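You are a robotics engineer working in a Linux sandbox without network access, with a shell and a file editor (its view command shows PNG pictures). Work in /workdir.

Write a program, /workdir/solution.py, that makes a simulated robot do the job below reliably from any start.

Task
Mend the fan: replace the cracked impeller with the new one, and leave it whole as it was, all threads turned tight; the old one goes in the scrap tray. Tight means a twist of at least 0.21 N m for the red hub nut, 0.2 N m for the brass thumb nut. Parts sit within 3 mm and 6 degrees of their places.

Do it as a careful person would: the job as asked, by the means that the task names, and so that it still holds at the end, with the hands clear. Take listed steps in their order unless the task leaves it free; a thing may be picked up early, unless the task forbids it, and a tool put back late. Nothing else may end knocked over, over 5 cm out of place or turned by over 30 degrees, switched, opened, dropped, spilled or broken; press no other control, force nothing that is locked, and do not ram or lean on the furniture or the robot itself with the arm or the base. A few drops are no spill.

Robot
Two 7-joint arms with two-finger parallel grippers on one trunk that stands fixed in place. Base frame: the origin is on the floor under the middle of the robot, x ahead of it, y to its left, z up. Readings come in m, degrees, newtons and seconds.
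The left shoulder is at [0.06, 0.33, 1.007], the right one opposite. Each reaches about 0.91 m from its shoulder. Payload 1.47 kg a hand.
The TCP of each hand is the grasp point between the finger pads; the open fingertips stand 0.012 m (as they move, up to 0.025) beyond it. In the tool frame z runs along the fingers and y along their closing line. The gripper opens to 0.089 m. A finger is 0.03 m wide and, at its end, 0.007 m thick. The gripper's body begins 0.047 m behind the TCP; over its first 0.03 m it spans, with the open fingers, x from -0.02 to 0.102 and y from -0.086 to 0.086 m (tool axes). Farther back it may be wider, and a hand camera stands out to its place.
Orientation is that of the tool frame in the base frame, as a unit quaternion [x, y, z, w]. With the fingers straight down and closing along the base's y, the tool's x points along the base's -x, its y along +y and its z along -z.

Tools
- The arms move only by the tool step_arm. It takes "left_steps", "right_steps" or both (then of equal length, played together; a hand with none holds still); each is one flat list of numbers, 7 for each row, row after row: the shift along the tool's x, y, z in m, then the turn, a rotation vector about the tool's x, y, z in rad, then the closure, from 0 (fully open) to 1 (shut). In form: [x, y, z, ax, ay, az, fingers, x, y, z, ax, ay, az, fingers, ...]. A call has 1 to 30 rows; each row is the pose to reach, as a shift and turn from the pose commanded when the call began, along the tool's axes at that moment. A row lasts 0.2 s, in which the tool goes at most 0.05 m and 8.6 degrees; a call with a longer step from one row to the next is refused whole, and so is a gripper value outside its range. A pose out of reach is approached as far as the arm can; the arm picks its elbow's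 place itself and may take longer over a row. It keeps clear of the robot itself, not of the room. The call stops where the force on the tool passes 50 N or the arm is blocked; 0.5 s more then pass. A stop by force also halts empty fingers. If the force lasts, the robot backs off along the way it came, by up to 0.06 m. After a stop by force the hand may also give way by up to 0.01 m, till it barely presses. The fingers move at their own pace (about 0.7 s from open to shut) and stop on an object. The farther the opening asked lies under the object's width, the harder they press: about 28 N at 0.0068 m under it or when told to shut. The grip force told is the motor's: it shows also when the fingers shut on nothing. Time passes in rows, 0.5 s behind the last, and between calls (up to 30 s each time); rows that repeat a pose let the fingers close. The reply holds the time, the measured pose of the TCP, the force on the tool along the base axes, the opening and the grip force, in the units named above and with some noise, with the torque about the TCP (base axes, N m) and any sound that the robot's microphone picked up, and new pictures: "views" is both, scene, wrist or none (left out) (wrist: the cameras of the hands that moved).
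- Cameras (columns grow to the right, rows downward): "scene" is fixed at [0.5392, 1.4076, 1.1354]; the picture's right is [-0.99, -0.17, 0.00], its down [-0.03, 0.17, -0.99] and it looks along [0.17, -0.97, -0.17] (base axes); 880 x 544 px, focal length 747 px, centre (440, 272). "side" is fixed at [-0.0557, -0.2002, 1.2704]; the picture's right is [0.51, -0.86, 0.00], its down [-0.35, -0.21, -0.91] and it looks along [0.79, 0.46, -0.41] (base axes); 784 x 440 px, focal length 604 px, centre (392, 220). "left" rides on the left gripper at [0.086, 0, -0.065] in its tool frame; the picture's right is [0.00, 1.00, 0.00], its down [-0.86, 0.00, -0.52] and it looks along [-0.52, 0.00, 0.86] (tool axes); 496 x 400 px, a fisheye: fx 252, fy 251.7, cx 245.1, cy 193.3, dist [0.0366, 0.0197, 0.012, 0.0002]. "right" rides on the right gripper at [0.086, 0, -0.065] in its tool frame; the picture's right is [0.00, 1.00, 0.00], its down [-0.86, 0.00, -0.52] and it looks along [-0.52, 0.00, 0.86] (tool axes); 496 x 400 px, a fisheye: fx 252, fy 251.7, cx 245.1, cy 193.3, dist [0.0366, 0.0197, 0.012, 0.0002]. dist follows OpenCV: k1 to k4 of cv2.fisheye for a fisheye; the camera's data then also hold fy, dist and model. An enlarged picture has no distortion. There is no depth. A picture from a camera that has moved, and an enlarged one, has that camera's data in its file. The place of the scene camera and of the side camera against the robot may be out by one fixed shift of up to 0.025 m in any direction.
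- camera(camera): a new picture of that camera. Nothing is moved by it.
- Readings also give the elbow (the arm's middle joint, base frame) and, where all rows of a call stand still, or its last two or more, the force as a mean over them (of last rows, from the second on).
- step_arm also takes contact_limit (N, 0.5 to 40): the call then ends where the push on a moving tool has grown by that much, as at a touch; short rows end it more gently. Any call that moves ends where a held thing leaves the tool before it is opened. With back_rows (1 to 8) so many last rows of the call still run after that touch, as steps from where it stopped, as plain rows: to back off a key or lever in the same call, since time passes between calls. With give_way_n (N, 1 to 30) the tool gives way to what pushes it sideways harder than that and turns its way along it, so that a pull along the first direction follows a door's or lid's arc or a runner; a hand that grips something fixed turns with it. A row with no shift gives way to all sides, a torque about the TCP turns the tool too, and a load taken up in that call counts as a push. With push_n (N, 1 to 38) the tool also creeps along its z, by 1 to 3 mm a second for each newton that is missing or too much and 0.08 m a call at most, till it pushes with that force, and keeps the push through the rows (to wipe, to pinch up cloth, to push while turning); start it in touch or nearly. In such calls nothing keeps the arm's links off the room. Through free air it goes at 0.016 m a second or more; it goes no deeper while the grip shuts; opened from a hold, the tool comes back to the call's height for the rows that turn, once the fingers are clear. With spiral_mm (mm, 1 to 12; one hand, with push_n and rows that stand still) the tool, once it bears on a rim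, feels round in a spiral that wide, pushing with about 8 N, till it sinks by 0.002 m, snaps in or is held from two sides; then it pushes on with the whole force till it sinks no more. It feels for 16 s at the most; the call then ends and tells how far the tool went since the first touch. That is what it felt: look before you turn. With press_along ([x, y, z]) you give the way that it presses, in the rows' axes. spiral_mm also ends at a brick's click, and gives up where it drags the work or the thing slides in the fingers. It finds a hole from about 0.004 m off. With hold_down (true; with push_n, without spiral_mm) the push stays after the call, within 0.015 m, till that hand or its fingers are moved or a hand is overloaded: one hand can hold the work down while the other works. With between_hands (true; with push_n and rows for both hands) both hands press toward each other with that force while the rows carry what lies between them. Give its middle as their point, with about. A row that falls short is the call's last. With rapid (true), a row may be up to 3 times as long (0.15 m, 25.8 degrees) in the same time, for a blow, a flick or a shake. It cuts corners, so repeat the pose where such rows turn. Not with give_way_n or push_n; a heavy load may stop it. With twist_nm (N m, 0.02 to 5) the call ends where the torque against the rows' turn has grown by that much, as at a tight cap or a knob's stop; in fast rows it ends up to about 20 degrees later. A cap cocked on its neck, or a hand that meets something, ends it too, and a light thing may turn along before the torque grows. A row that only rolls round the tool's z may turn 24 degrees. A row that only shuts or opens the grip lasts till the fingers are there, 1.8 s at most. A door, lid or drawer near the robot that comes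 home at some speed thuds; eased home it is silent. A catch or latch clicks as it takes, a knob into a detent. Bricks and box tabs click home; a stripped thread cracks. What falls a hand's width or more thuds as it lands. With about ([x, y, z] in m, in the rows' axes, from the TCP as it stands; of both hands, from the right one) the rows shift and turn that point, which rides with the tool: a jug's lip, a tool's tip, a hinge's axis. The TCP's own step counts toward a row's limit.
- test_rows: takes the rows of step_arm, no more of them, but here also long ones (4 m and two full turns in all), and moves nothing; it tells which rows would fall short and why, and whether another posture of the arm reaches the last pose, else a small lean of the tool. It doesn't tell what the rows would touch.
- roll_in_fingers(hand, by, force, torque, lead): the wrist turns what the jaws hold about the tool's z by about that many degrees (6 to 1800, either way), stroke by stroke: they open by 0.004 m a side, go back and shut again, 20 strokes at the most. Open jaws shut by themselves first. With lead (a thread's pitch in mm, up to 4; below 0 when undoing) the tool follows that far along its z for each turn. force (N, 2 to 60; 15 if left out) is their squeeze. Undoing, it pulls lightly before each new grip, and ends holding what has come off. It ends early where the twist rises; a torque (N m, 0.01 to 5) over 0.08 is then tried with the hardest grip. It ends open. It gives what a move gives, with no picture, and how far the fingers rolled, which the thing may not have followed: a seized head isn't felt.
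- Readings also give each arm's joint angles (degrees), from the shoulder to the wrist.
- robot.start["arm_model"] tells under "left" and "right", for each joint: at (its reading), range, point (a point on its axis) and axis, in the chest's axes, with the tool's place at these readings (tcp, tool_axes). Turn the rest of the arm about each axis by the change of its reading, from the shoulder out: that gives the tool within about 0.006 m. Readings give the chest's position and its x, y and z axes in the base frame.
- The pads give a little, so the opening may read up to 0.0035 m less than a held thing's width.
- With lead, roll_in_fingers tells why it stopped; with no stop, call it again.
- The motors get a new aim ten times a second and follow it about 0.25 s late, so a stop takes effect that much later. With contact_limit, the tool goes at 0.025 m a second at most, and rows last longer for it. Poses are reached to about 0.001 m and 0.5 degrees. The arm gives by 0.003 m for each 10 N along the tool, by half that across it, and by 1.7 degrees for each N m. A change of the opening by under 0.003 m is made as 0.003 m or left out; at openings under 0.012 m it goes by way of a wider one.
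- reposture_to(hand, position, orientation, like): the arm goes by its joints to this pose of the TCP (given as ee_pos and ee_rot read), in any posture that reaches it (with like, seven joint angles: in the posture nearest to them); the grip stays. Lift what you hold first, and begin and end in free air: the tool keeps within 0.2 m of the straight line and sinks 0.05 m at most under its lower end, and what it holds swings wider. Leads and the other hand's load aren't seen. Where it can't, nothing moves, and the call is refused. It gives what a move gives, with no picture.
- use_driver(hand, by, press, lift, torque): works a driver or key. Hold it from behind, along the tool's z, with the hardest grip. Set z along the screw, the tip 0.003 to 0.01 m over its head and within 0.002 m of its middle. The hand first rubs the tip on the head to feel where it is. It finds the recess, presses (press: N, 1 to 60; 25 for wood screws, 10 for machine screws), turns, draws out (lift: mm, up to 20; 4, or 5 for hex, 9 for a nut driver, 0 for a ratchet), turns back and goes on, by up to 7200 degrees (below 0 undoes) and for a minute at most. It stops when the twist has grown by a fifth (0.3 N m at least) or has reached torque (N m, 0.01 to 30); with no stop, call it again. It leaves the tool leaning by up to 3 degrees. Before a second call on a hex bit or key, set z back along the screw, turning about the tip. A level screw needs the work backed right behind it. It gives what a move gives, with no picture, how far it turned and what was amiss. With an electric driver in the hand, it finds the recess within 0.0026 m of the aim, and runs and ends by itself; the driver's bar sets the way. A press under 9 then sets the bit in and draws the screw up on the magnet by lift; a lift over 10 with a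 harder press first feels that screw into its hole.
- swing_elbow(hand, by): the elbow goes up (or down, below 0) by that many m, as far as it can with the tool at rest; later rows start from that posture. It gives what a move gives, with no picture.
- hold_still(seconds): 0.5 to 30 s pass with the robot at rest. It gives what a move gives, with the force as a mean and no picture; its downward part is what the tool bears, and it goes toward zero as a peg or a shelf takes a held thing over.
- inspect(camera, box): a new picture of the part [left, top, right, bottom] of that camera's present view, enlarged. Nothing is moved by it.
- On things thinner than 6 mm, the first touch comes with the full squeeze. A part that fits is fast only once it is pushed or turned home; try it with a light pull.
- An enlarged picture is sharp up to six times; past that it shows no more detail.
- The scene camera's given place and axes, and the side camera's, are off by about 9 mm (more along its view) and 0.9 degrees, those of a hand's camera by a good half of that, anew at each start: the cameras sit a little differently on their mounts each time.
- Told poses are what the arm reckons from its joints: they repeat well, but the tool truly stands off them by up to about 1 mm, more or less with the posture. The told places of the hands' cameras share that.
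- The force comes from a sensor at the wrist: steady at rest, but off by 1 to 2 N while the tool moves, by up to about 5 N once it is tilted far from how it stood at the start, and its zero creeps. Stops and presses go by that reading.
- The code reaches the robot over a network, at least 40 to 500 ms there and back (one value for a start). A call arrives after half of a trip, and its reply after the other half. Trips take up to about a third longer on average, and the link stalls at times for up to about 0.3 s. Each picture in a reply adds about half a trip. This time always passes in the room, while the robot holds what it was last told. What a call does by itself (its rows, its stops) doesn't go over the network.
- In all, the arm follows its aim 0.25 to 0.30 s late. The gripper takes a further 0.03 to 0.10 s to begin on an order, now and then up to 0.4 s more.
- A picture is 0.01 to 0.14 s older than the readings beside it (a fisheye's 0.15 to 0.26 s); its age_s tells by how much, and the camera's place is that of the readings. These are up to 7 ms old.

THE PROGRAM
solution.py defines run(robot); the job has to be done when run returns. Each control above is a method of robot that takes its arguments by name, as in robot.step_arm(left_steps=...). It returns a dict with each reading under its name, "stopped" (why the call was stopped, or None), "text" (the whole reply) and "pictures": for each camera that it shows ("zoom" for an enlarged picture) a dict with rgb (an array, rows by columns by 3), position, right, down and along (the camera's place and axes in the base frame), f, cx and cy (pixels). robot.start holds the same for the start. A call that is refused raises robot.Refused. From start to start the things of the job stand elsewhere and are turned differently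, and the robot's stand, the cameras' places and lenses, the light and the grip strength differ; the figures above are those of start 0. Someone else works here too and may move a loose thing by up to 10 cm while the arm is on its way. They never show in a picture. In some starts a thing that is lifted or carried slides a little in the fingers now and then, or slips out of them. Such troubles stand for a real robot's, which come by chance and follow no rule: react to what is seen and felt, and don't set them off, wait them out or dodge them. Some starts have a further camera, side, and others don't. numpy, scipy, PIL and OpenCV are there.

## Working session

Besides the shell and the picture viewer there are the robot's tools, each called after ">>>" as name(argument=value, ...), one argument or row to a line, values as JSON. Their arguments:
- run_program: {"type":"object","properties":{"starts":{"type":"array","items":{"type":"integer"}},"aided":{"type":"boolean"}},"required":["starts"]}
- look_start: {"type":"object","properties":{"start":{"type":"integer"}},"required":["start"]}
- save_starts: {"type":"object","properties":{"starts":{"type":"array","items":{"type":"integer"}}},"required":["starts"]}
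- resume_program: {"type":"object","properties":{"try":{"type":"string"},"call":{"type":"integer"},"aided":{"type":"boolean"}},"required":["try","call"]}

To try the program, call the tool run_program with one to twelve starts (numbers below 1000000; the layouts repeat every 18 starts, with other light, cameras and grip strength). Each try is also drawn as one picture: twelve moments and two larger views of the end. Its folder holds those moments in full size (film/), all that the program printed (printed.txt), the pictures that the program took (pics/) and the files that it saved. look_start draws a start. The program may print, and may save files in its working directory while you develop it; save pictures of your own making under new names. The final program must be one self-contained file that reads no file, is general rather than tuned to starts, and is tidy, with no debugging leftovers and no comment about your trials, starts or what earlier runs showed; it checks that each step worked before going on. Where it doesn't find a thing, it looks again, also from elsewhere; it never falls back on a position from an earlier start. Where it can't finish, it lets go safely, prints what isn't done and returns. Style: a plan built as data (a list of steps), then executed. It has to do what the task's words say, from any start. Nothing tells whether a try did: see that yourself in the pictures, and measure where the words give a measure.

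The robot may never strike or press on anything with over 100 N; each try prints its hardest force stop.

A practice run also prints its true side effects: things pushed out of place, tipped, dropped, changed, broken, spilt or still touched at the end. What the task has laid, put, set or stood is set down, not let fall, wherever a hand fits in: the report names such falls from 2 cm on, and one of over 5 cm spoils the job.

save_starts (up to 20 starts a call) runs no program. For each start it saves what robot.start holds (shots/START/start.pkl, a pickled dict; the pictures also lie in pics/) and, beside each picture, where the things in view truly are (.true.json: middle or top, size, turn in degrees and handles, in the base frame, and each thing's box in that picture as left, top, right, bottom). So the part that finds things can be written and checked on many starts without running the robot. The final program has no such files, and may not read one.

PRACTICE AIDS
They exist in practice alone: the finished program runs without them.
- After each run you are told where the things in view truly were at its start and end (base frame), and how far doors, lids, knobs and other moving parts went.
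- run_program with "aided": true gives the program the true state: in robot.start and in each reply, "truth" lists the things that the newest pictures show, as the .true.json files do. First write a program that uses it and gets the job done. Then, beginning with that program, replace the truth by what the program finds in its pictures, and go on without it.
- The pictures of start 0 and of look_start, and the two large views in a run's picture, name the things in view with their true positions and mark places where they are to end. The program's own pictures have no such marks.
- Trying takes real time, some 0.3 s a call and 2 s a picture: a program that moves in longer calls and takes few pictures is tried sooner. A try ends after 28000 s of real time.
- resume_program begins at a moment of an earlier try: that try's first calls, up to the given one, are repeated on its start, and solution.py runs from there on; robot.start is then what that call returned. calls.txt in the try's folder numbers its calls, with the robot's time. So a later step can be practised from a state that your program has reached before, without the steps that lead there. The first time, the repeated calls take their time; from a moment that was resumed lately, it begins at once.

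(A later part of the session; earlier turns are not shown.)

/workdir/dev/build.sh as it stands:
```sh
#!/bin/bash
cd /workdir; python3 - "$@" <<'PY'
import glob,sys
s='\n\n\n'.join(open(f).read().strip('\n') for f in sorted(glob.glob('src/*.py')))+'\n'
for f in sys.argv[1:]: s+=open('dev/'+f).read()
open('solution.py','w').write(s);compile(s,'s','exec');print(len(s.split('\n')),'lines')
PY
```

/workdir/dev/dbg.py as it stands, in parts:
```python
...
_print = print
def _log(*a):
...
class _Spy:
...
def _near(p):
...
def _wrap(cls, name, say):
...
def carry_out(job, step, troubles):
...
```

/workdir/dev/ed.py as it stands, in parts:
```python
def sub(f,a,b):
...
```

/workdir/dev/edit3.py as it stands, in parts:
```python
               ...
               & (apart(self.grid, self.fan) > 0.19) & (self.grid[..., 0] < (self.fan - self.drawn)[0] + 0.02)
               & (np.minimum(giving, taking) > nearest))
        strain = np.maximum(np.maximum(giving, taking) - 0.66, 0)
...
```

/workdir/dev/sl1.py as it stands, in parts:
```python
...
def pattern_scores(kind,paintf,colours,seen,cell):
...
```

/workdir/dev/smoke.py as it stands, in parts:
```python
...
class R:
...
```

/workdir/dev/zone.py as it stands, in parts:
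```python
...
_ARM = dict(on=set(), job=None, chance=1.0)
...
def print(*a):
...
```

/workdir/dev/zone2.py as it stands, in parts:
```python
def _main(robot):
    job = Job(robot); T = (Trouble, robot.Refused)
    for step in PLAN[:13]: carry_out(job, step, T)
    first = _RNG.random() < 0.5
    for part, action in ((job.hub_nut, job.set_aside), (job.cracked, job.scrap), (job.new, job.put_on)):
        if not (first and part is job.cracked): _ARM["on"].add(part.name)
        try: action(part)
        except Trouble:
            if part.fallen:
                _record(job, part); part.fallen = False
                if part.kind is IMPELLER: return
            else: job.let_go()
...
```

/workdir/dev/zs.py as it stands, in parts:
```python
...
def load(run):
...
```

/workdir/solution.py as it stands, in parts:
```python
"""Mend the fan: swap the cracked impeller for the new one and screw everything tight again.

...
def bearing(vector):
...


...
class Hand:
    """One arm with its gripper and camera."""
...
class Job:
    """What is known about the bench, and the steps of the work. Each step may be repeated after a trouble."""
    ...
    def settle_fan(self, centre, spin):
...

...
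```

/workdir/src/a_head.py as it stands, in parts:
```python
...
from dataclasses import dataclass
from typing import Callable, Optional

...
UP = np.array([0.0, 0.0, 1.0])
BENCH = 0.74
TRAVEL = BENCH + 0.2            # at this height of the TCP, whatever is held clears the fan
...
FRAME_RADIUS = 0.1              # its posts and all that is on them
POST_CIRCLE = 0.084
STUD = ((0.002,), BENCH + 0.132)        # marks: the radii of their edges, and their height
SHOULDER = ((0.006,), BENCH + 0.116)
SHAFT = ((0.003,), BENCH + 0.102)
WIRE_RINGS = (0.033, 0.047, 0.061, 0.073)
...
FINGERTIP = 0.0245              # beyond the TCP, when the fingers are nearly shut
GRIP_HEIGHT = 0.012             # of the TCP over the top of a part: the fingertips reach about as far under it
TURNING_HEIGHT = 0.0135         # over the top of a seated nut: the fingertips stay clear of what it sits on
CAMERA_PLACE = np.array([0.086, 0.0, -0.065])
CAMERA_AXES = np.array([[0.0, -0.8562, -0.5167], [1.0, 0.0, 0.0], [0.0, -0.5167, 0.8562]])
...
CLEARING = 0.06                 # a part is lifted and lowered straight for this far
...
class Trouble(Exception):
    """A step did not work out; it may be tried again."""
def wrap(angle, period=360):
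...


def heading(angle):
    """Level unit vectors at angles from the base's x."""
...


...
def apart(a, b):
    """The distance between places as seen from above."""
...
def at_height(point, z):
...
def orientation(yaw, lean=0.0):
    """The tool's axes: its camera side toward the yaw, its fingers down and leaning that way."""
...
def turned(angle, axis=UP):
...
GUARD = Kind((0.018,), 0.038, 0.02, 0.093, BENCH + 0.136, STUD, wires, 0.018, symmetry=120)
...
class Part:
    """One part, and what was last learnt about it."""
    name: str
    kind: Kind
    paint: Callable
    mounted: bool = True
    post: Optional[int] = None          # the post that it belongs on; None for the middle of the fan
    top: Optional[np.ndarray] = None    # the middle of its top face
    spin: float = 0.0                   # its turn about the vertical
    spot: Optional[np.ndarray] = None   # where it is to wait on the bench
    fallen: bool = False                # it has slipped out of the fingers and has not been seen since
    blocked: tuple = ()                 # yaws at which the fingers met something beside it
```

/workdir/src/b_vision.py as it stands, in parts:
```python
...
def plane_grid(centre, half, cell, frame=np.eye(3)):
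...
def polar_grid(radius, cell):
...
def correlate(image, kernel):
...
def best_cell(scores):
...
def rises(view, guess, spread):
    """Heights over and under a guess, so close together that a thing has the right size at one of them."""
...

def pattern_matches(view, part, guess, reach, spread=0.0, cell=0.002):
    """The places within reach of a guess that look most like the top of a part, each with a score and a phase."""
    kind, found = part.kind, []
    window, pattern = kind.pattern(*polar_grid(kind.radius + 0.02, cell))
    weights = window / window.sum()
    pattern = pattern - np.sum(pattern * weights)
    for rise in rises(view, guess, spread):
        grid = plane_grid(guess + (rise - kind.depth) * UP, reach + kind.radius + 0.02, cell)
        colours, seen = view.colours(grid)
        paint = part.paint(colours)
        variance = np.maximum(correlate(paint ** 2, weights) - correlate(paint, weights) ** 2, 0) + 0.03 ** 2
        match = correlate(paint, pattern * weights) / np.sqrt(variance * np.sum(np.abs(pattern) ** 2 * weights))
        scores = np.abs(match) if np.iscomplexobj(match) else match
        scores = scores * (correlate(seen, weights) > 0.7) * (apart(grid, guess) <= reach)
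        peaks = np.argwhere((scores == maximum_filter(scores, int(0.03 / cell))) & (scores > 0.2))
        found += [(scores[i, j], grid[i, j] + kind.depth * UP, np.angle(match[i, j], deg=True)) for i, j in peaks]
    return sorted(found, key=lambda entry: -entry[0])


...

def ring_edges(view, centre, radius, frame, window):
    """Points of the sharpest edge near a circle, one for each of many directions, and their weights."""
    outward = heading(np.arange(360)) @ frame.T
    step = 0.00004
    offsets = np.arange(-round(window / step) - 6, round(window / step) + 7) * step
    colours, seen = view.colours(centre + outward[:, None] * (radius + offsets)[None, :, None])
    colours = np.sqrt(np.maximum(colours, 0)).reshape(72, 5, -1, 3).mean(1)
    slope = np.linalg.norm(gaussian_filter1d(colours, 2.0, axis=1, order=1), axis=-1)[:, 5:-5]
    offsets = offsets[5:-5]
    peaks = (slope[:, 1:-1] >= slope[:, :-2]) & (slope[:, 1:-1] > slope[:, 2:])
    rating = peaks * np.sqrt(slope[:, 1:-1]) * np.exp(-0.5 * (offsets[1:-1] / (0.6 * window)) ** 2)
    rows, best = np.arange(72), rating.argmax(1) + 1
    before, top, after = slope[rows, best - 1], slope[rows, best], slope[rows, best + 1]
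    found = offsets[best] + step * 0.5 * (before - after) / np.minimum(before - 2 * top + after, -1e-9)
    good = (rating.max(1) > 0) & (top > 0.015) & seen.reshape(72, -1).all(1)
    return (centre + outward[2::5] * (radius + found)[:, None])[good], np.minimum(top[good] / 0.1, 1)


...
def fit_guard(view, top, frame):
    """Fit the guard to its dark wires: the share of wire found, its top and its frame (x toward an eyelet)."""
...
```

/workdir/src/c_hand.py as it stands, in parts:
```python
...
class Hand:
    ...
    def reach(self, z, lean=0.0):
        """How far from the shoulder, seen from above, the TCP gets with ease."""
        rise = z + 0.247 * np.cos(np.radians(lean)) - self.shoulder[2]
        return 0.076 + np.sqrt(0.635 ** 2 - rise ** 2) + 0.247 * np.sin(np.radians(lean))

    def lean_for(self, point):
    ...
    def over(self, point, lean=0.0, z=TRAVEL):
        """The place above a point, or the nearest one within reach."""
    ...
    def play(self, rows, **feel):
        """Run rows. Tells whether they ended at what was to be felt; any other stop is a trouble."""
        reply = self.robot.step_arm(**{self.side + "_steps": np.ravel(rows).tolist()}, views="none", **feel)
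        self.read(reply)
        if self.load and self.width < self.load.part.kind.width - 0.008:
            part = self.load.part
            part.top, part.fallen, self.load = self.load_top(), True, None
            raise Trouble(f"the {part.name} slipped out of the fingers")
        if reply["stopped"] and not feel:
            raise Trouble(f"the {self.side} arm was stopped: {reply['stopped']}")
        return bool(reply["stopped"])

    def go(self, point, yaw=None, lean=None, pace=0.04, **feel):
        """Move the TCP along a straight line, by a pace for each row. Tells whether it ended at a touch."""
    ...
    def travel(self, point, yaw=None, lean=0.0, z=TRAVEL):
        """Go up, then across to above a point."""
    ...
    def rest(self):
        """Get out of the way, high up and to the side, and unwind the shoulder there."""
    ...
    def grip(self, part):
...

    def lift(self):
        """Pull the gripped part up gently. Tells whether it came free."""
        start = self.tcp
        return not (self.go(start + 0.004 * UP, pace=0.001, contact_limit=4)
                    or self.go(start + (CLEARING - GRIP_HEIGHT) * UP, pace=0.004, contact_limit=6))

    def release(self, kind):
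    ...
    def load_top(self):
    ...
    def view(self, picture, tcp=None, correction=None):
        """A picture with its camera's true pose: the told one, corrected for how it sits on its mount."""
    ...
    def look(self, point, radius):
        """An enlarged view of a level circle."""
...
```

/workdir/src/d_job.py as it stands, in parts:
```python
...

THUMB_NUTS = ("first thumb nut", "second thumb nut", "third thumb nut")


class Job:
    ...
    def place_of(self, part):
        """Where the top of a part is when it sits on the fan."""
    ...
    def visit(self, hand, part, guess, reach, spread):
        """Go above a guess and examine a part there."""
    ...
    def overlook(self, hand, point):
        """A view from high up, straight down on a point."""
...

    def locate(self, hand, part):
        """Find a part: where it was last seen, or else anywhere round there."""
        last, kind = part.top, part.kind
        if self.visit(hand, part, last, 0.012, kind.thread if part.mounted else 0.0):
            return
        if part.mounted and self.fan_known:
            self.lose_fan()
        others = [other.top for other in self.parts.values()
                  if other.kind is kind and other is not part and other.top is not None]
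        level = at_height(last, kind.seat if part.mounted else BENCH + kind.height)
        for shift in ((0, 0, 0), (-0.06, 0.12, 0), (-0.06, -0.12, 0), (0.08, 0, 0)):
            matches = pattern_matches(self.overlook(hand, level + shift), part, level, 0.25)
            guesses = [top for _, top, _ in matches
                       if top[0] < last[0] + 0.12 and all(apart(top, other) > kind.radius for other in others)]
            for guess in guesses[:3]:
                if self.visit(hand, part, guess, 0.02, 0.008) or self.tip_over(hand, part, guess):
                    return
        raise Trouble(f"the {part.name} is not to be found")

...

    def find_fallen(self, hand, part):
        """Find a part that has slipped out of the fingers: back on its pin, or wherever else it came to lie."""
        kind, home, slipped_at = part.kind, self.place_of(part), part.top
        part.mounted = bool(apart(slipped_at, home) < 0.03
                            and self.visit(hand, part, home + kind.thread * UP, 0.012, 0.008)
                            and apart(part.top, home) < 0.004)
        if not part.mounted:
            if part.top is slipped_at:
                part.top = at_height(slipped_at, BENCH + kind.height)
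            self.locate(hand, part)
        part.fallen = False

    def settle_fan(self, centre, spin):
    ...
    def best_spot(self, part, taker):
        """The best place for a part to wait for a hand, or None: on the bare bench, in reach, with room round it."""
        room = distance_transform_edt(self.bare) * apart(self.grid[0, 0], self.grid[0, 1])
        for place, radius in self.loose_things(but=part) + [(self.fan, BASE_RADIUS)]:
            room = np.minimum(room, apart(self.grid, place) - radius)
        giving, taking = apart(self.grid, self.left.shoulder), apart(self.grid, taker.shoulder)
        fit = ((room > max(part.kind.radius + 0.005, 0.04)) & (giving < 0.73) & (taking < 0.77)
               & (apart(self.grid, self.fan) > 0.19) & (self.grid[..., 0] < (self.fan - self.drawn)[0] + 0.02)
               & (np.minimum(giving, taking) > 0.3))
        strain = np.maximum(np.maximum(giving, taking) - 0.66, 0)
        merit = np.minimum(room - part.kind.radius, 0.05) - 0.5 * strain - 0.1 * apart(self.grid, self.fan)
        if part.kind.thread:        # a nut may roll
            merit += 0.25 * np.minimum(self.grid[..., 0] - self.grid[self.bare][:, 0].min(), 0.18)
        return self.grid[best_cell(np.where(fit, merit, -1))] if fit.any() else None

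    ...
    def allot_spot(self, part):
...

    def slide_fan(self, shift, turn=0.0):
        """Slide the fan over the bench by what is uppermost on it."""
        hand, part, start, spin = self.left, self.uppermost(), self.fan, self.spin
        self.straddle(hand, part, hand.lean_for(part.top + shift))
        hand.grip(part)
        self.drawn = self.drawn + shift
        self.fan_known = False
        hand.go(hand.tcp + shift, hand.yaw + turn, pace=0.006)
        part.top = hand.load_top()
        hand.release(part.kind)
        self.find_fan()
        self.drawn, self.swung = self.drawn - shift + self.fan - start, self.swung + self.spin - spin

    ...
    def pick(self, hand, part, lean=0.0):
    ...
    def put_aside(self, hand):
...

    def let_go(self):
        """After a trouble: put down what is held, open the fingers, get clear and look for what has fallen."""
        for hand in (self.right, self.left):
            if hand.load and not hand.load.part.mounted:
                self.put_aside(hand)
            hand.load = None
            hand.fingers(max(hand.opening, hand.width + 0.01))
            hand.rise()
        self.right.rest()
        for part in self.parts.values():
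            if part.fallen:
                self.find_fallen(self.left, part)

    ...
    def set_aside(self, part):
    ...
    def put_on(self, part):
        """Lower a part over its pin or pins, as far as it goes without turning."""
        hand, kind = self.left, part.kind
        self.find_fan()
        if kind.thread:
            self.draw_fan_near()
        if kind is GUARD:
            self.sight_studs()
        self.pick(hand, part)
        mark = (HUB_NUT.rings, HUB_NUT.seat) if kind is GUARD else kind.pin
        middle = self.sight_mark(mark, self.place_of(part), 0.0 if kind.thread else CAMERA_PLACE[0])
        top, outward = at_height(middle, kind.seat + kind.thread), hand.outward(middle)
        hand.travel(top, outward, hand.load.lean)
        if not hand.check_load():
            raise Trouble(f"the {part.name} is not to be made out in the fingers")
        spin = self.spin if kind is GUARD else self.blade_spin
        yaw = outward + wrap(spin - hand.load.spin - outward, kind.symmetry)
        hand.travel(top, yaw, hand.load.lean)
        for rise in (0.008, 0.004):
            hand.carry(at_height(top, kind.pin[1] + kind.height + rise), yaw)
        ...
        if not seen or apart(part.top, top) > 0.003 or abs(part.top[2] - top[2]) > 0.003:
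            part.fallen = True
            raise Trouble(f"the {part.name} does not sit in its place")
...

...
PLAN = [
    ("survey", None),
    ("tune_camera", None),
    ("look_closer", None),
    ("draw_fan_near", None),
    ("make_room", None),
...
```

View /workdir/dev/view.png

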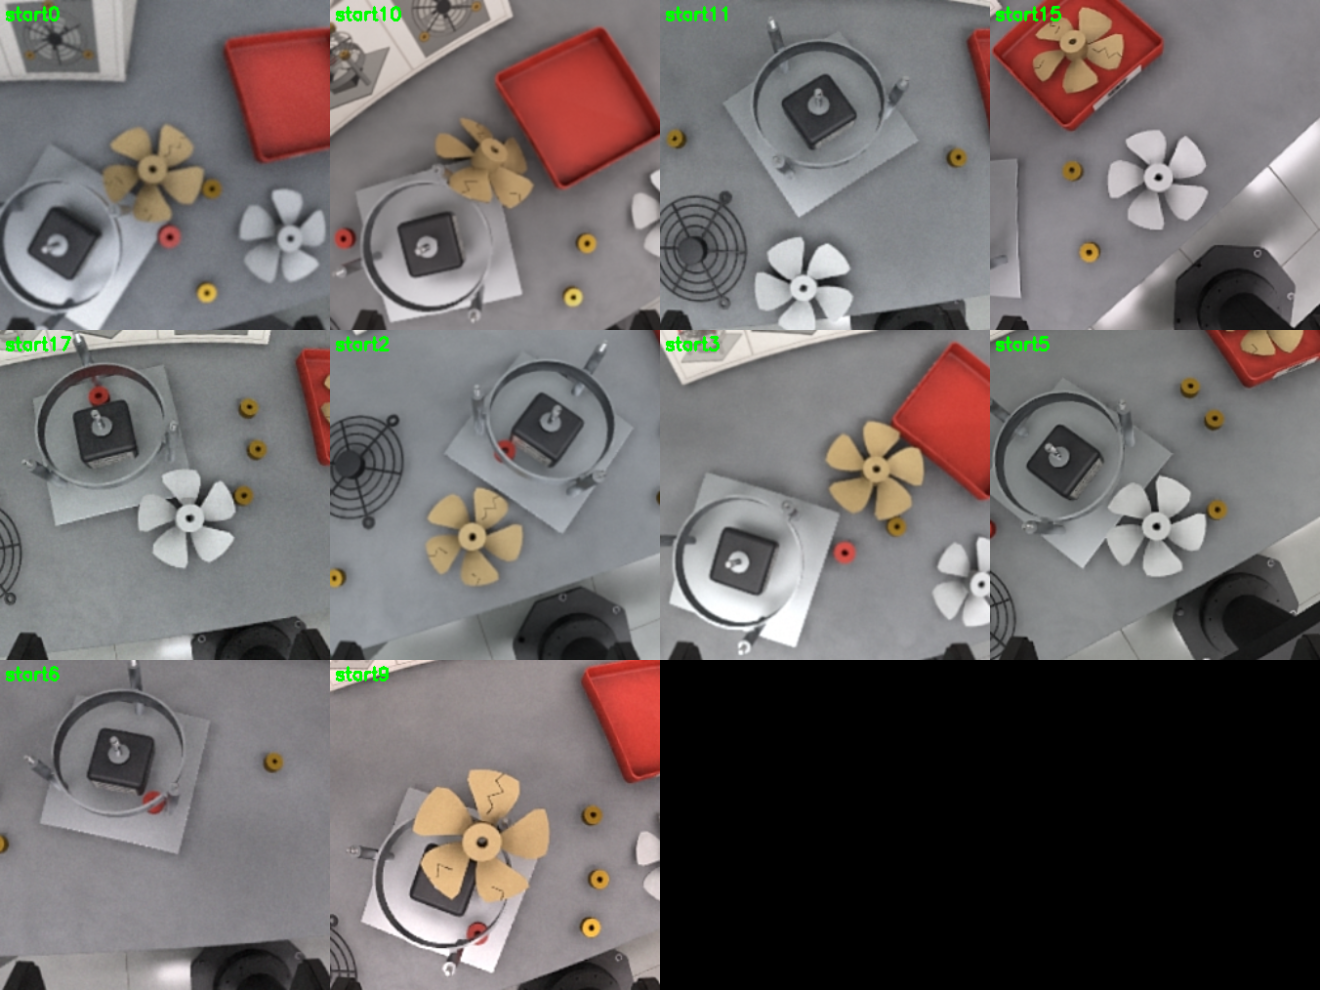

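```bash
cd /workdir/dev && cp -r ../src src_v1 && cat ed.py && python3 - <<'E'
from ed import sub
sub('a','''POST_CIRCLE = 0.084
''','''POST_CIRCLE = 0.084
SHROUD_RADIUS, SHROUD_EDGES = 0.074, (0.05, 0.08)
''')
sub('a','''CAMERA_PLACE = np.array(''','''FINGER_HALF = 0.015             # along the tool's x
TOOL_LENGTH = 0.247             # from the middle of the wrist to the TCP
GRIPPER = np.array([            # boxes in the tool's axes: their least and greatest x, greatest y and greatest z
    [-FINGER_HALF, FINGER_HALF, 0.028, FINGERTIP], [-0.02, 0.02, 0.07, -0.02],
    [-0.02, 0.102, 0.05, -0.047], [-0.045, 0.045, 0.045, -0.077]])
CAMERA_PLACE = np.array(''')
sub('a','''    fallen: bool = False                # it has slipped out of the fingers and has not been seen since
''','''    lost_by: Optional["Hand"] = None    # it has slipped out of that hand and has not been found since
''')
sub('b','''def pattern_matches(view, part, guess, reach, spread=0.0, cell=0.002):
    """The places within reach of a guess that look most like the top of a part, each with a score and a phase."""
    kind, found = part.kind, []
    window, pattern = kind.pattern(*polar_grid(kind.radius + 0.02, cell))
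    weights = window / window.sum()
    pattern = pattern - np.sum(pattern * weights)
    for rise in rises(view, guess, spread):
        grid = plane_grid(guess + (rise - kind.depth) * UP, reach + kind.radius + 0.02, cell)
        colours, seen = view.colours(grid)
        paint = part.paint(colours)
        variance = np.maximum(correlate(paint ** 2, weights) - correlate(paint, weights) ** 2, 0) + 0.03 ** 2
        match = correlate(paint, pattern * weights) / np.sqrt(variance * np.sum(np.abs(pattern) ** 2 * weights))
        scores = np.abs(match) if np.iscomplexobj(match) else match
        scores = scores * (correlate(seen, weights) > 0.7) * (apart(grid, guess) <= reach)
''','''def pattern_scores(colours, seen, part, cell):
    """For each cell, how well the paint round it follows a part's pattern; complex where the pattern has a phase."""
    window, pattern = part.kind.pattern(*polar_grid(part.kind.radius + 0.02, cell))
    weights = window / window.sum()
    pattern = pattern - np.sum(pattern * weights)
    paint = part.paint(colours)
    variance = np.maximum(correlate(paint ** 2, weights) - correlate(paint, weights) ** 2, 0) + 0.03 ** 2
    match = correlate(paint, pattern * weights) / np.sqrt(variance * np.sum(np.abs(pattern) ** 2 * weights))
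    return match * (correlate(seen, weights) > 0.7)


def strength(match):
    return np.abs(match) if np.iscomplexobj(match) else match


def pattern_matches(view, part, guess, reach, spread=0.0, cell=0.002):
    """The places within reach of a guess that look most like the top of a part, each with a score and a phase."""
    kind, found = part.kind, []
    for rise in rises(view, guess, spread):
        grid = plane_grid(guess + (rise - kind.depth) * UP, reach + kind.radius + 0.02, cell)
        match = pattern_scores(*view.colours(grid), part, cell)
        scores = strength(match) * (apart(grid, guess) <= reach)
''')
sub('b','''def ring_edges(view''','''def search_aslant(views, rate, what, guess, reach, size, cell, taken=()):
    """The best score, place and frame for a flat thing at any slant near a guess, rated in several views at once."""
    found = []
    for tilt in range(0, 61, 15):
        for hinge in heading(np.linspace(0, 360, max(1, tilt // 3), endpoint=False)):
            frame = turned(tilt, hinge)
            for rise in np.arange(-reach, reach, 3 * cell):
                grid = plane_grid(guess + rise * frame[:, 2], reach + size, cell, frame)
                scores = strength(np.mean([rate(*view.colours(grid), what, cell) for view in views], axis=0))
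                scores *= (np.linalg.norm(grid - guess, axis=-1) < reach) & (grid[..., 2] > BENCH)
                for place in taken:
                    scores *= np.linalg.norm(grid - place, axis=-1) > 0.014
                found.append((float(scores.max()), grid[best_cell(scores)], frame))
    return max(found, key=lambda entry: entry[0])


def ring_edges(view''')
sub('c','''        rise = z + 0.247 * np.cos(np.radians(lean)) - self.shoulder[2]
        return 0.076 + np.sqrt(0.635 ** 2 - rise ** 2) + 0.247 * np.sin(np.radians(lean))
''','''        rise = z + TOOL_LENGTH * np.cos(np.radians(lean)) - self.shoulder[2]
        return 0.076 + np.sqrt(0.635 ** 2 - rise ** 2) + TOOL_LENGTH * np.sin(np.radians(lean))
''')
sub('c','''part.top, part.fallen, self.load = self.load_top(), True, None''','''part.top, part.lost_by, self.load = self.load_top(), self, None''')
sub('c','''    def lift(self):
        """Pull the gripped part up gently. Tells whether it came free."""
        start = self.tcp
        return not (self.go(start + 0.004 * UP, pace=0.001, contact_limit=4)
                    or self.go(start + (CLEARING - GRIP_HEIGHT) * UP, pace=0.004, contact_limit=6))
''','''    def lift(self, way=UP, length=CLEARING - GRIP_HEIGHT):
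        """Pull the gripped part up gently. Tells whether it came free."""
        start = self.tcp
        return not (self.go(start + 0.004 * way, pace=0.001, contact_limit=4)
                    or self.go(start + length * way, pace=0.004, contact_limit=6))
''')
sub('d','''THUMB_NUTS = ("first thumb nut", "second thumb nut", "third thumb nut")
''','''THUMB_NUTS = ("first thumb nut", "second thumb nut", "third thumb nut")
STANDPOINTS = ((0, 0, 0), (-0.06, 0.12, 0), (-0.06, -0.12, 0), (0.08, 0, 0))      # for a search, round its middle
''')
sub('d','''    def locate(self, hand, part):''','''    def lookalikes(self, part):
        return [other.top for other in self.parts.values()
                if other.kind is part.kind and other is not part and other.top is not None]

    def locate(self, hand, part):''')
sub('d','''        others = [other.top for other in self.parts.values()
                  if other.kind is kind and other is not part and other.top is not None]
        level = at_height(last, kind.seat if part.mounted else BENCH + kind.height)
        for shift in ((0, 0, 0), (-0.06, 0.12, 0), (-0.06, -0.12, 0), (0.08, 0, 0)):
''','''        others, level = self.lookalikes(part), at_height(last, kind.seat if part.mounted else BENCH + kind.height)
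        for shift in STANDPOINTS:
''')
sub('d','''    def find_fallen(self, hand, part):
        """Find a part that has slipped out of the fingers: back on its pin, or wherever else it came to lie."""
        kind, home, slipped_at = part.kind, self.place_of(part), part.top
        part.mounted = bool(apart(slipped_at, home) < 0.03
                            and self.visit(hand, part, home + kind.thread * UP, 0.012, 0.008)
                            and apart(part.top, home) < 0.004)
        if not part.mounted:
            if part.top is slipped_at:
                part.top = at_height(slipped_at, BENCH + kind.height)
            self.locate(hand, part)
        part.fallen = False
''','''    def locate_aslant(self, hand, part):
        """Find a part that lies on or against something, at any height and slant. Gives the way that its top faces."""
        kind, middle = part.kind, at_height(part.top, BENCH + 0.07)
        views = [self.overlook(hand, middle + shift) for shift in STANDPOINTS]
        _, place, frame = search_aslant(views, pattern_scores, part, middle, 0.11, kind.radius, 0.003,
                                        self.lookalikes(part))
        top, views = place + kind.depth * frame[:, 2], []
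        for shift in STANDPOINTS:
            self.overlook(hand, top + shift)
            views.append(hand.look(top, kind.radius + 0.01 if kind is GUARD else kind.width))
        if kind is GUARD:
            fits = [fit_guard(view, top, frame @ turned(spin)) for view in views for spin in range(0, 60, 10)]
            score, top, frame = max(fits, key=lambda entry: entry[0])
        else:
            score, top, frame = search_aslant(views, ring_scores, kind.rings, top, 0.015, kind.radius / 3 + 0.01, 0.0005)
        if score < (0.4 if kind is GUARD else 0.25):
            raise Trouble(f"the {part.name} is not to be found")
        part.top = top
        return frame[:, 2]

    def find_fallen(self, hand, part):
        """Find a part that has slipped out of the fingers; unless it is on its pin or lies free, fetch it out."""
        kind, home, slipped_at = part.kind, self.place_of(part), part.top
        part.mounted = bool(apart(slipped_at, home) < 0.03
                            and self.visit(hand, part, home + kind.thread * UP, 0.012, 0.008)
                            and apart(part.top, home) < 0.004)
        if not part.mounted:
            if part.top is slipped_at:
                part.top = at_height(slipped_at, BENCH + kind.height)
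            try:
                self.locate(hand, part)
                free = apart(part.top, self.fan) > 0.17 and part.top[2] < BENCH + kind.height + 0.012
            except Trouble:
                free = False
            if not free:
                self.salvage(hand, part, self.locate_aslant(hand, part))
        part.lost_by = None
''')
sub('d','''        giving, taking = apart(self.grid, self.left.shoulder), apart(self.grid, taker.shoulder)
''','''        giving, taking = apart(self.grid, self.left.shoulder), apart(self.grid, taker.shoulder)
        nearest = 0.3 + (TOOL_LENGTH * np.sin(np.radians(taker.load.lean)) if taker.load else 0.0)
''')
sub('d','''(np.minimum(giving, taking) > 0.3))''','''(np.minimum(giving, taking) > nearest))''')
sub('d','''    def slide_fan(self, shift, turn=0.0):''','''    def obstacles(self, but):
        """Points on the fan, and on the rims of the other parts."""
        circle = heading(np.arange(0, 360, 6))
        points = [self.fan + SHROUD_RADIUS * circle + z * UP for z in SHROUD_EDGES]
        points += [at_height(self.place_of(nut), z) + 0.006 * circle[::10]
                   for nut in self.nuts for z in np.linspace(BENCH, STUD[1], 14)]
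        for part in self.parts.values():
            if part is not but and part.top is not None:
                rim = WIRE_RINGS[-1] if part.kind is GUARD else part.kind.radius
                points += [part.top + part.kind.width / 2 * circle, part.top + rim * circle - part.kind.depth * UP]
        return np.vstack(points)

    def way_in(self, hand, part, axis):
        """The TCP, yaw and lean that best keep the gripper clear at a part, and its slant against the part's axis."""
        obstacles, outward, ways = self.obstacles(but=part), hand.outward(part.top), []
        for turn, lean in product(range(-130, 131, 5), range(0, 71, 5)):
            axes = orientation(outward + turn, lean)
            slant, askew, _ = np.degrees(np.arcsin(np.clip(axis @ axes, -1, 1)))
            tcp = part.top - 0.011 * axis - axes @ [-FINGER_HALF * min(slant / 30, 1), 0.0, FINGERTIP]
            wrist = tcp - (TOOL_LENGTH + CLEARING) * axes[:, 2]
            if -5 < slant < 58 and 0.24 < apart(wrist, hand.shoulder) < hand.reach(wrist[2] - TOOL_LENGTH):
                x, y, z = ((obstacles - tcp) @ axes).T[:, :, None]
                beyond = np.maximum(GRIPPER[:, 0] - x, x - GRIPPER[:, 1]), abs(y) - GRIPPER[:, 2], z - GRIPPER[:, 3]
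                gap = min(np.max(beyond, axis=0).min(), 0.008)
                tried = sum(abs(wrap(outward + turn - yaw)) < 12 for yaw in part.blocked)
                cost = askew ** 2 + abs(slant - 8) + 0.2 * abs(turn) + 100 * tried - 30000 * gap
                ways.append((cost, tcp, outward + turn, lean, slant))
        if not ways:
            raise Trouble(f"the {part.name} lies out of reach")
        return min(ways, key=lambda way: way[0])[1:]

    def slide_fan(self, shift, turn=0.0):''')
sub('d','''    def let_go(self):''','''    def salvage(self, hand, part, axis):
        """Take a part that lies aslant or hemmed in, and put it on the bench."""
        tcp, yaw, lean, slant = self.way_in(hand, part, axis)
        before = tcp - CLEARING * orientation(yaw, lean)[:, 2]
        hand.opening = part.kind.width + 0.009
        hand.travel(before, yaw, lean, TRAVEL + 0.08)
        hand.go(before + 0.02 * UP, pace=0.02)
        part.blocked += (yaw,)
        hand.go(before, pace=0.004, contact_limit=5) or hand.go(tcp, pace=0.003, contact_limit=4)
        try:
            if np.linalg.norm(hand.tcp - tcp) > 0.006:
                raise Trouble(f"the fingers met something at the {part.name}")
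            hand.grip(part)
            hand.load.lean = slant
            if not hand.lift(-orientation(yaw, slant)[:, 2], 0.08):
                raise Trouble(f"the {part.name} does not come free")
        except Trouble:
            hand.release(part.kind)
            hand.go(before, pace=0.006, contact_limit=8)
            raise
        part.blocked = ()
        hand.rise()
        hand.go(hand.over(hand.tcp, slant, max(hand.tcp[2], TRAVEL)), lean=slant)
        if part.kind.thread:
            self.allot_spot(part)
        self.put_aside(hand)

    def let_go(self):''')
sub('d','''            if part.fallen:
                self.find_fallen(self.left, part)
''','''            if part.lost_by:
                self.find_fallen(part.lost_by, part)
                self.right.rest()
''')
sub('d','''part.fallen = True''','''part.lost_by = hand''')
sub('a','''from typing import''','''from itertools import product
from typing import''')
E
grep -n "0\.015 \*\|0\.247\|fallen" ../src/*.py
```

```text
def sub(f,a,b):
    f='/workdir/src/'+{'a':'a_head.py','b':'b_vision.py','c':'c_hand.py','d':'d_job.py'}[f]
    s=open(f).read(); assert s.count(a)==1,(f,a,s.count(a)); open(f,'w').write(s.replace(a,b))
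../src/a_head.py:38:TOOL_LENGTH = 0.247             # from the middle of the wrist to the TCP
../src/d_job.py:133:    def find_fallen(self, hand, part):
../src/d_job.py:302:        above = GRIP_HEIGHT * UP + 0.015 * np.sin(np.radians(lean)) * (UP - heading(yaw))
../src/d_job.py:380:        """After a trouble: put down what is held, open the fingers, get clear and look for what has fallen."""
../src/d_job.py:390:                self.find_fallen(part.lost_by, part)
```

```bash
cd /workdir/dev && python3 - <<'E'
from ed import sub
sub('d','''        hand.opening = part.kind.width + 0.009
        hand.travel(before, yaw, lean, TRAVEL + 0.08)
        hand.go(before + 0.02 * UP, pace=0.02)
        part.blocked += (yaw,)
        hand.go(before, pace=0.004, contact_limit=5) or hand.go(tcp, pace=0.003, contact_limit=4)
        try:
            if np.linalg.norm(hand.tcp - tcp) > 0.006:
''','''        part.blocked += (yaw,)
        hand.opening = part.kind.width + 0.009
        hand.travel(before, yaw, lean, TRAVEL + 0.08)
        if hand.go(before, pace=0.005, contact_limit=6):
            raise Trouble(f"the gripper met something over the {part.name}")
        try:
            if hand.go(tcp, pace=0.003, contact_limit=4) and np.linalg.norm(hand.tcp - tcp) > 0.006:
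''')
sub('d','''            if -5 < slant < 58 and 0.24 < apart(wrist, hand.shoulder) < hand.reach(wrist[2] - TOOL_LENGTH):
                x, y, z = ((obstacles - tcp) @ axes).T[:, :, None]
                beyond = np.maximum(GRIPPER[:, 0] - x, x - GRIPPER[:, 1]), abs(y) - GRIPPER[:, 2], z - GRIPPER[:, 3]
                gap = min(np.max(beyond, axis=0).min(), 0.008)
                tried = sum(abs(wrap(outward + turn - yaw)) < 12 for yaw in part.blocked)
                cost = askew ** 2 + abs(slant - 8) + 0.2 * abs(turn) + 100 * tried - 30000 * gap
''','''            x, y, z = ((obstacles - tcp) @ axes).T[:, :, None]
            beyond = np.maximum(GRIPPER[:, 0] - x, x - GRIPPER[:, 1]), abs(y) - GRIPPER[:, 2], z - GRIPPER[:, 3]
            gap = np.max(beyond, axis=0).min()
            if (gap > -0.006 and -5 < slant < 58
                    and 0.24 < apart(wrist, hand.shoulder) < hand.reach(wrist[2] - TOOL_LENGTH)):
                tried = sum(abs(wrap(outward + turn - yaw)) < 12 for yaw in part.blocked)
                cost = 0.5 * askew ** 2 + abs(slant - 8) + 0.2 * abs(turn) + 100 * tried - 30000 * min(gap, 0.008)
''')
sub('d','''0.015 * np.sin(np.radians(lean)) * (UP''','''FINGER_HALF * np.sin(np.radians(lean)) * (UP''')
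sub('d','''            score, top, frame = search_aslant(views, ring_scores, kind.rings, top, 0.015, kind.radius / 3 + 0.01, 0.0005)''','''            score, top, frame = search_aslant(views, ring_scores, kind.rings, top, 0.015, kind.width / 2, 0.0005)''')
E
cd .. && dev/build.sh && cat > dev/wi.py <<'E'
import sys,time;sys.path[:0]=['/workdir/dev','/workdir']
import zs,numpy as np
from solution import *
np.set_printoptions(precision=3,suppress=True)
for x in zs.load('034')+zs.load('035'):
    name=x['name'];T=x['truth'][1]
    if not T or name=='guard': continue
    t=min(T,key=lambda t:np.hypot(*(x['last'][:2]-t[0])))
    hand=Hand.__new__(Hand);hand.shoulder=np.array([0.06,0.33,1.007])
    import unittest.mock as m
    with m.patch('solution.Hand'): job=Job(None)
    job.settle_fan(x['fan'],x['spin']);job.new.top=None
    part=job.parts[name];part.top=np.r_[t[0],t[1][0]+part.kind.height]
    r=apart(part.top,job.fan)
    if r>0.17: continue
    if 'thumb' not in name:
        for p in job.nuts+[job.guard]: p.top=None
    if 'impeller' in name:
        for p in (job.hub_nut,job.cracked):
            if p is not part: p.top=None
    t0=time.time()
    try:
        tcp,yaw,lean,slant=job.way_in(hand,part,UP);axes=orientation(yaw,lean)
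        X,y,z=((job.obstacles(part)-tcp)@axes).T[:,:,None]
        gap=np.max((np.maximum(GRIPPER[:,0]-X,X-GRIPPER[:,1]),abs(y)-GRIPPER[:,2],z-GRIPPER[:,3]),axis=0).min()
        o='turn %4.0f lean %d gap %.3f'%(yaw-hand.outward(part.top),lean,gap)
    except Trouble as e: o='none'
    print(x['run'][4:],name[:6],'r %.3f z %.3f side %4.0f'%(r,part.top[2]-BENCH,wrap(bearing(part.top-job.fan)-hand.outward(job.fan))),o)
E
python3 dev/wi.py
```

```text
1361 lines
start0 first  r 0.051 z 0.135 side   -2 turn    0 lean 10 gap 0.008
start0 second r 0.099 z 0.021 side -154 turn   10 lean 45 gap 0.008
start1 first  r 0.147 z 0.010 side  -80 turn  -40 lean 5 gap 0.008
start1 second r 0.155 z 0.015 side  114 turn   35 lean 0 gap 0.009
start12 first  r 0.068 z 0.135 side   61 turn  -35 lean 30 gap 0.007
start12 second r 0.068 z 0.135 side   61 turn  -35 lean 30 gap 0.007
start12 third  r 0.054 z 0.015 side  134 none
start13 first  r 0.064 z 0.135 side   31 turn  -80 lean 30 gap 0.007
start13 second r 0.163 z 0.015 side -174 turn  -50 lean 10 gap 0.009
start13 third  r 0.160 z 0.015 side  175 turn  -65 lean 10 gap 0.008
start14 first  r 0.046 z 0.135 side   25 turn    5 lean 10 gap 0.008
start14 second r 0.117 z 0.021 side  100 turn  -55 lean 50 gap 0.008
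start14 third  r 0.046 z 0.135 side   25 turn    5 lean 10 gap 0.008
start15 first  r 0.122 z 0.021 side  -80 turn   95 lean 35 gap 0.008
start15 second r 0.048 z 0.021 side  132 none
start15 third  r 0.140 z 0.015 side -142 turn -120 lean 0 gap 0.008
start16 first  r 0.061 z 0.135 side  107 turn    5 lean 30 gap 0.007
start16 second r 0.061 z 0.135 side  107 turn    5 lean 30 gap 0.007
start16 third  r 0.055 z 0.135 side  -92 turn   95 lean 25 gap 0.009
start2 second r 0.037 z 0.135 side  120 turn  110 lean 25 gap 0.008
start4 second r 0.158 z 0.015 side   86 turn   -5 lean 10 gap 0.010
start5 first  r 0.084 z 0.135 side  -82 none
start5 second r 0.112 z 0.013 side  -79 turn  120 lean 55 gap 0.006
start5 third  r 0.136 z 0.015 side -113 turn  -75 lean 0 gap 0.009
start7 first  r 0.169 z 0.015 side  -37 turn    0 lean 10 gap 0.016
start7 second r 0.150 z 0.015 side  134 turn  100 lean 0 gap 0.010
start7 third  r 0.150 z 0.015 side  134 turn  120 lean 0 gap 0.008
start8 first  r 0.081 z 0.150 side  141 turn    0 lean 0 gap 0.004
start8 second r 0.111 z 0.013 side  131 turn  -70 lean 55 gap 0.006
start8 third  r 0.124 z 0.021 side  152 turn  -35 lean 50 gap 0.015
start0 hub nu r 0.129 z 0.014 side -100 turn -100 lean 0 gap 0.008
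start0 cracke r 0.139 z 0.026 side  -63 turn  -30 lean 0 gap 0.008
start10 hub nu r 0.129 z 0.015 side   78 turn -110 lean 45 gap 0.009
start10 cracke r 0.125 z 0.004 side  -44 turn   90 lean 45 gap 0.009
start11 hub nu r 0.051 z 0.072 side -153 turn   35 lean 35 gap -0.000
start15 hub nu r 0.095 z 0.019 side   22 turn   20 lean 0 gap 0.001
start17 hub nu r 0.060 z 0.021 side    4 none
start17 new im r 0.149 z 0.028 side -143 turn   70 lean 10 gap 0.010
start2 hub nu r 0.058 z 0.066 side  143 turn  -40 lean 30 gap -0.006
start2 cracke r 0.165 z 0.028 side  153 turn    0 lean 10 gap 0.021
start3 hub nu r 0.127 z 0.015 side  -95 turn  -65 lean 5 gap 0.009
start5 hub nu r 0.145 z 0.015 side  109 turn   45 lean 5 gap 0.008
start5 new im r 0.137 z 0.026 side -139 turn   10 lean 10 gap 0.012
start6 hub nu r 0.058 z 0.067 side -133 none
start9 hub nu r 0.076 z 0.021 side -158 turn   70 lean 55 gap -0.004
start9 cracke r 0.057 z 0.111 side  -55 turn  -60 lean 0 gap 0.007
```

```bash
cd /workdir/dev && python3 - <<'E'
from ed import sub
sub('d','''                cost = 0.5 * askew ** 2 + abs(slant - 8) + 0.2 * abs(turn) + 100 * tried - 30000 * min(gap, 0.008)
''','''                tightness = np.interp(gap, (-0.006, 0.004, 0.01), (330, 30, 0))
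                cost = tightness + 0.5 * askew ** 2 + abs(slant - 8) + 0.2 * abs(turn) + 100 * tried
''')
E
cat > zone3.py <<'E'

_wrap(Job, "locate_aslant", lambda s, r, h, p: (p.name, p.top, "tilt %.0f" % np.degrees(np.arccos(r[2])), "axis", r, _near(p.top)))
_wrap(Job, "way_in", lambda s, r, h, p, a: (r[0], "turn %.0f lean %.0f slant %.0f" % (r[1] - h.outward(p.top), r[2], r[3])))
_sa = search_aslant
def search_aslant(*a):
    r = _sa(*a); _log("       search_aslant %.2f" % r[0], r[1], r[2][:, 2]); return r
def _recover(job, part, T):
    for k in range(3):
        try: job.let_go(); _log("RESULT ok", k); return True
        except T as e: _log("failed", e)
    _log("RESULT lost"); part.lost_by = None; job.left.load = None
    return False
def _main(robot):
    job = Job(robot); T = (Trouble, robot.Refused)
    for step in PLAN[:5]: carry_out(job, step, T)
    for part in (*job.nuts, job.guard, job.hub_nut, job.cracked):
        if part.kind.thread and not carry_out(job, ("unscrew", part.name), T): return
        for k in range(2 if "thumb" in part.name else 3):
            _log("STEP", ("stage", part.name)); _ARM["on"].add(part.name)
            try:
                if part.mounted or job.left.load: job.set_aside(part)
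                else:
                    job.pick(job.left, part); job.left.travel(job.place_of(part), lean=job.left.load.lean); _ARM["on"].clear(); job.put_aside(job.left)
            except T:
                _ARM["on"].clear()
                if not _recover(job, part, T):
                    if part.kind is GUARD and apart(part.top, job.fan) < 0.1: return
                    break
        _ARM["on"].clear()
        if part.mounted: carry_out(job, ("set_aside", part.name), T)
def run(robot):
    try: _main(_Spy(robot))
    except Exception: _print(_tb.format_exc()[-400:])
E
cd ..; dev/build.sh dbg.py zone.py zone3.py; python3 dev/smoke.py | tail -2
```

```text
1512 lines
TypeError: unsupported operand type(s) for -: 'NoneType' and 'float'
```

>>> run_program(
  starts=[0,2,5,9],
  aided=true,
)

```text
start 0: the program ran to its end; ended at 2377 s after 1150 calls; force stops 3, the hardest at 164 N; side effects: cf nut was dropped, not set down; cf nut was dropped, not set down; cf guard was dropped, not set down; picture: runs/036_start0/film.png
truly, at the start (base frame, m): fan motor middle [0.667, 0.301, 0.806], turned -47.0 degrees; new impeller middle [0.599, 0.026, 0.754], turned -100.0 degrees; fan guard middle [0.673, 0.307, 0.866], turned -47.0 degrees; red hub nut middle [0.667, 0.301, 0.835], turned -47.0 degrees; brass thumb nut middle [0.729, 0.358, 0.867], turned -47.0 degrees; brass thumb nut middle [0.587, 0.326, 0.867], turned -47.0 degrees; brass thumb nut middle [0.685, 0.219, 0.867], turned -47.0 degrees; cracked impeller middle [0.667, 0.301, 0.814], turned -47.0 degrees; scrap top [0.786, -0.045, 0.744], turned -90.0 degrees; scrap tray middle [0.786, -0.045, 0.755], turned -90.0 degrees
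truly, at the end (base frame, m):

start 2: the program ran to its end; ended at 2204 s after 1178 calls; force stops 1, the hardest at 61 N; side effects: cf nut was dropped, not set down; cf nut was dropped, not set down; picture: runs/036_start2/film.png
truly, at the start (base frame, m): fan motor middle [0.63, 0.061, 0.806], turned -137.0 degrees; new impeller middle [0.492, -0.209, 0.754], turned -5.0 degrees; fan guard middle [0.636, 0.054, 0.866], turned -137.0 degrees; red hub nut middle [0.63, 0.061, 0.835], turned -137.0 degrees; brass thumb nut middle [0.688, -0.001, 0.867], turned -137.0 degrees; brass thumb nut middle [0.655, 0.141, 0.867], turned -137.0 degrees; brass thumb nut middle [0.548, 0.042, 0.867], turned -137.0 degrees; cracked impeller middle [0.63, 0.061, 0.814], turned -137.0 degrees; scrap top [0.686, -0.245, 0.744], turned -90.0 degrees
truly, at the end (base frame, m):

start 5: the program ran to its end; ended at 1560 s after 832 calls; force stops 2, the hardest at 106 N; side effects: cf nut was dropped, not set down; cf nut was dropped, not set down; cf guard was dropped, not set down; cf nut was dropped, not set down; picture: runs/036_start5/film.png
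truly, at the start (base frame, m): fan motor middle [0.515, 0.201, 0.806], turned -67.0 degrees; new impeller middle [0.369, -0.061, 0.754], turned 108.0 degrees; fan guard middle [0.524, 0.204, 0.866], turned -67.0 degrees; red hub nut middle [0.515, 0.201, 0.835], turned -67.0 degrees; brass thumb nut middle [0.593, 0.233, 0.867], turned -67.0 degrees; brass thumb nut middle [0.449, 0.252, 0.867], turned -67.0 degrees; brass thumb nut middle [0.505, 0.117, 0.867], turned -67.0 degrees; cracked impeller middle [0.515, 0.201, 0.814], turned -67.0 degrees; scrap top [0.586, -0.145, 0.744], turned -90.0 degrees; scrap tray middle [0.586, -0.145, 0.755], turned -90.0 degrees
truly, at the end (base frame, m): fan motor middle [0.515, 0.201, 0.806], turned -68.0 degrees; new impeller middle [0.431, -0.087, 0.754], turned 100.0 degrees; fan guard middle [0.429, 0.376, 0.75], turned 79.0 degrees; red hub nut middle [0.371, 0.066, 0.747], turned 15.0 degrees; brass thumb nut middle [0.471, 0.011, 0.747], turned 34.0 degrees; brass thumb nut middle [0.318, 0.143, 0.747], turned -128.0 degrees; brass thumb nut middle [0.552, -0.446, 0.747], turned -92.0 degrees; cracked impeller middle [0.515, 0.201, 0.814], turned -68.0 degrees; scrap top [0.586, -0.145, 0.744], turned -90.0 degrees; scrap tray middle [0.586, -0.145, 0.755], turned -90.0 degrees; yellow plug middle [0.56, -0.51, 0.748], turned -90.0 degrees; yellow lead middle [0.432, -0.54, 0.743]; yellow plug middle [0.56, -0.57, 0.748], turned -90.0 degrees

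start 9: the program ran to its end; ended at 2097 s after 1132 calls; force stops 0; side effects: cf nut on the floor; cf nut was dropped, not set down; cf nut was dropped, not set down; cf nut was dropped, not set down; picture: runs/036_start9/film.png
truly, at the start (base frame, m): fan motor middle [0.559, 0.204, 0.806], turned -41.0 degrees; new impeller middle [0.484, -0.096, 0.754], turned -25.0 degrees; fan guard middle [0.565, 0.211, 0.866], turned -41.0 degrees; red hub nut middle [0.559, 0.204, 0.835], turned -41.0 degrees; brass thumb nut middle [0.614, 0.268, 0.867], turned -41.0 degrees; brass thumb nut middle [0.477, 0.22, 0.867], turned -41.0 degrees; brass thumb nut middle [0.586, 0.125, 0.867], turned -41.0 degrees; cracked impeller middle [0.559, 0.205, 0.814], turned -41.0 degrees; scrap top [0.686, -0.145, 0.744], turned -90.0 degrees; scrap tray middle [0.686, -0.145, 0.755], turned -90.0 degrees
truly, at the end (base frame, m): fan motor middle [0.559, 0.205, 0.806], turned -41.0 degrees; new impeller middle [0.484, -0.096, 0.754], turned -25.0 degrees; fan guard middle [0.554, 0.375, 0.75], turned 21.0 degrees; red hub nut middle [0.522, 0.162, 0.806], turned -43.0 degrees; brass thumb nut middle [0.575, -0.015, 0.747], turned -8.0 degrees; brass thumb nut middle [0.373, 0.077, 0.007], turned 111.0 degrees; brass thumb nut middle [0.476, -0.029, 0.747], turned 16.0 degrees; cracked impeller middle [0.559, 0.205, 0.814], turned -38.0 degrees; scrap top [0.686, -0.145, 0.744], turned -90.0 degrees; yellow lead middle [0.532, -0.54, 0.743]; yellow plug middle [0.66, -0.51, 0.748], turned -90.0 degrees; scrap tray middle [0.686, -0.145, 0.755], turned -90.0 degrees; yellow plug middle [0.66, -0.57, 0.748], turned -90.0 degrees; leaflet middle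 [0.956, 0.061, 0.873], turned -98.0 degrees
```

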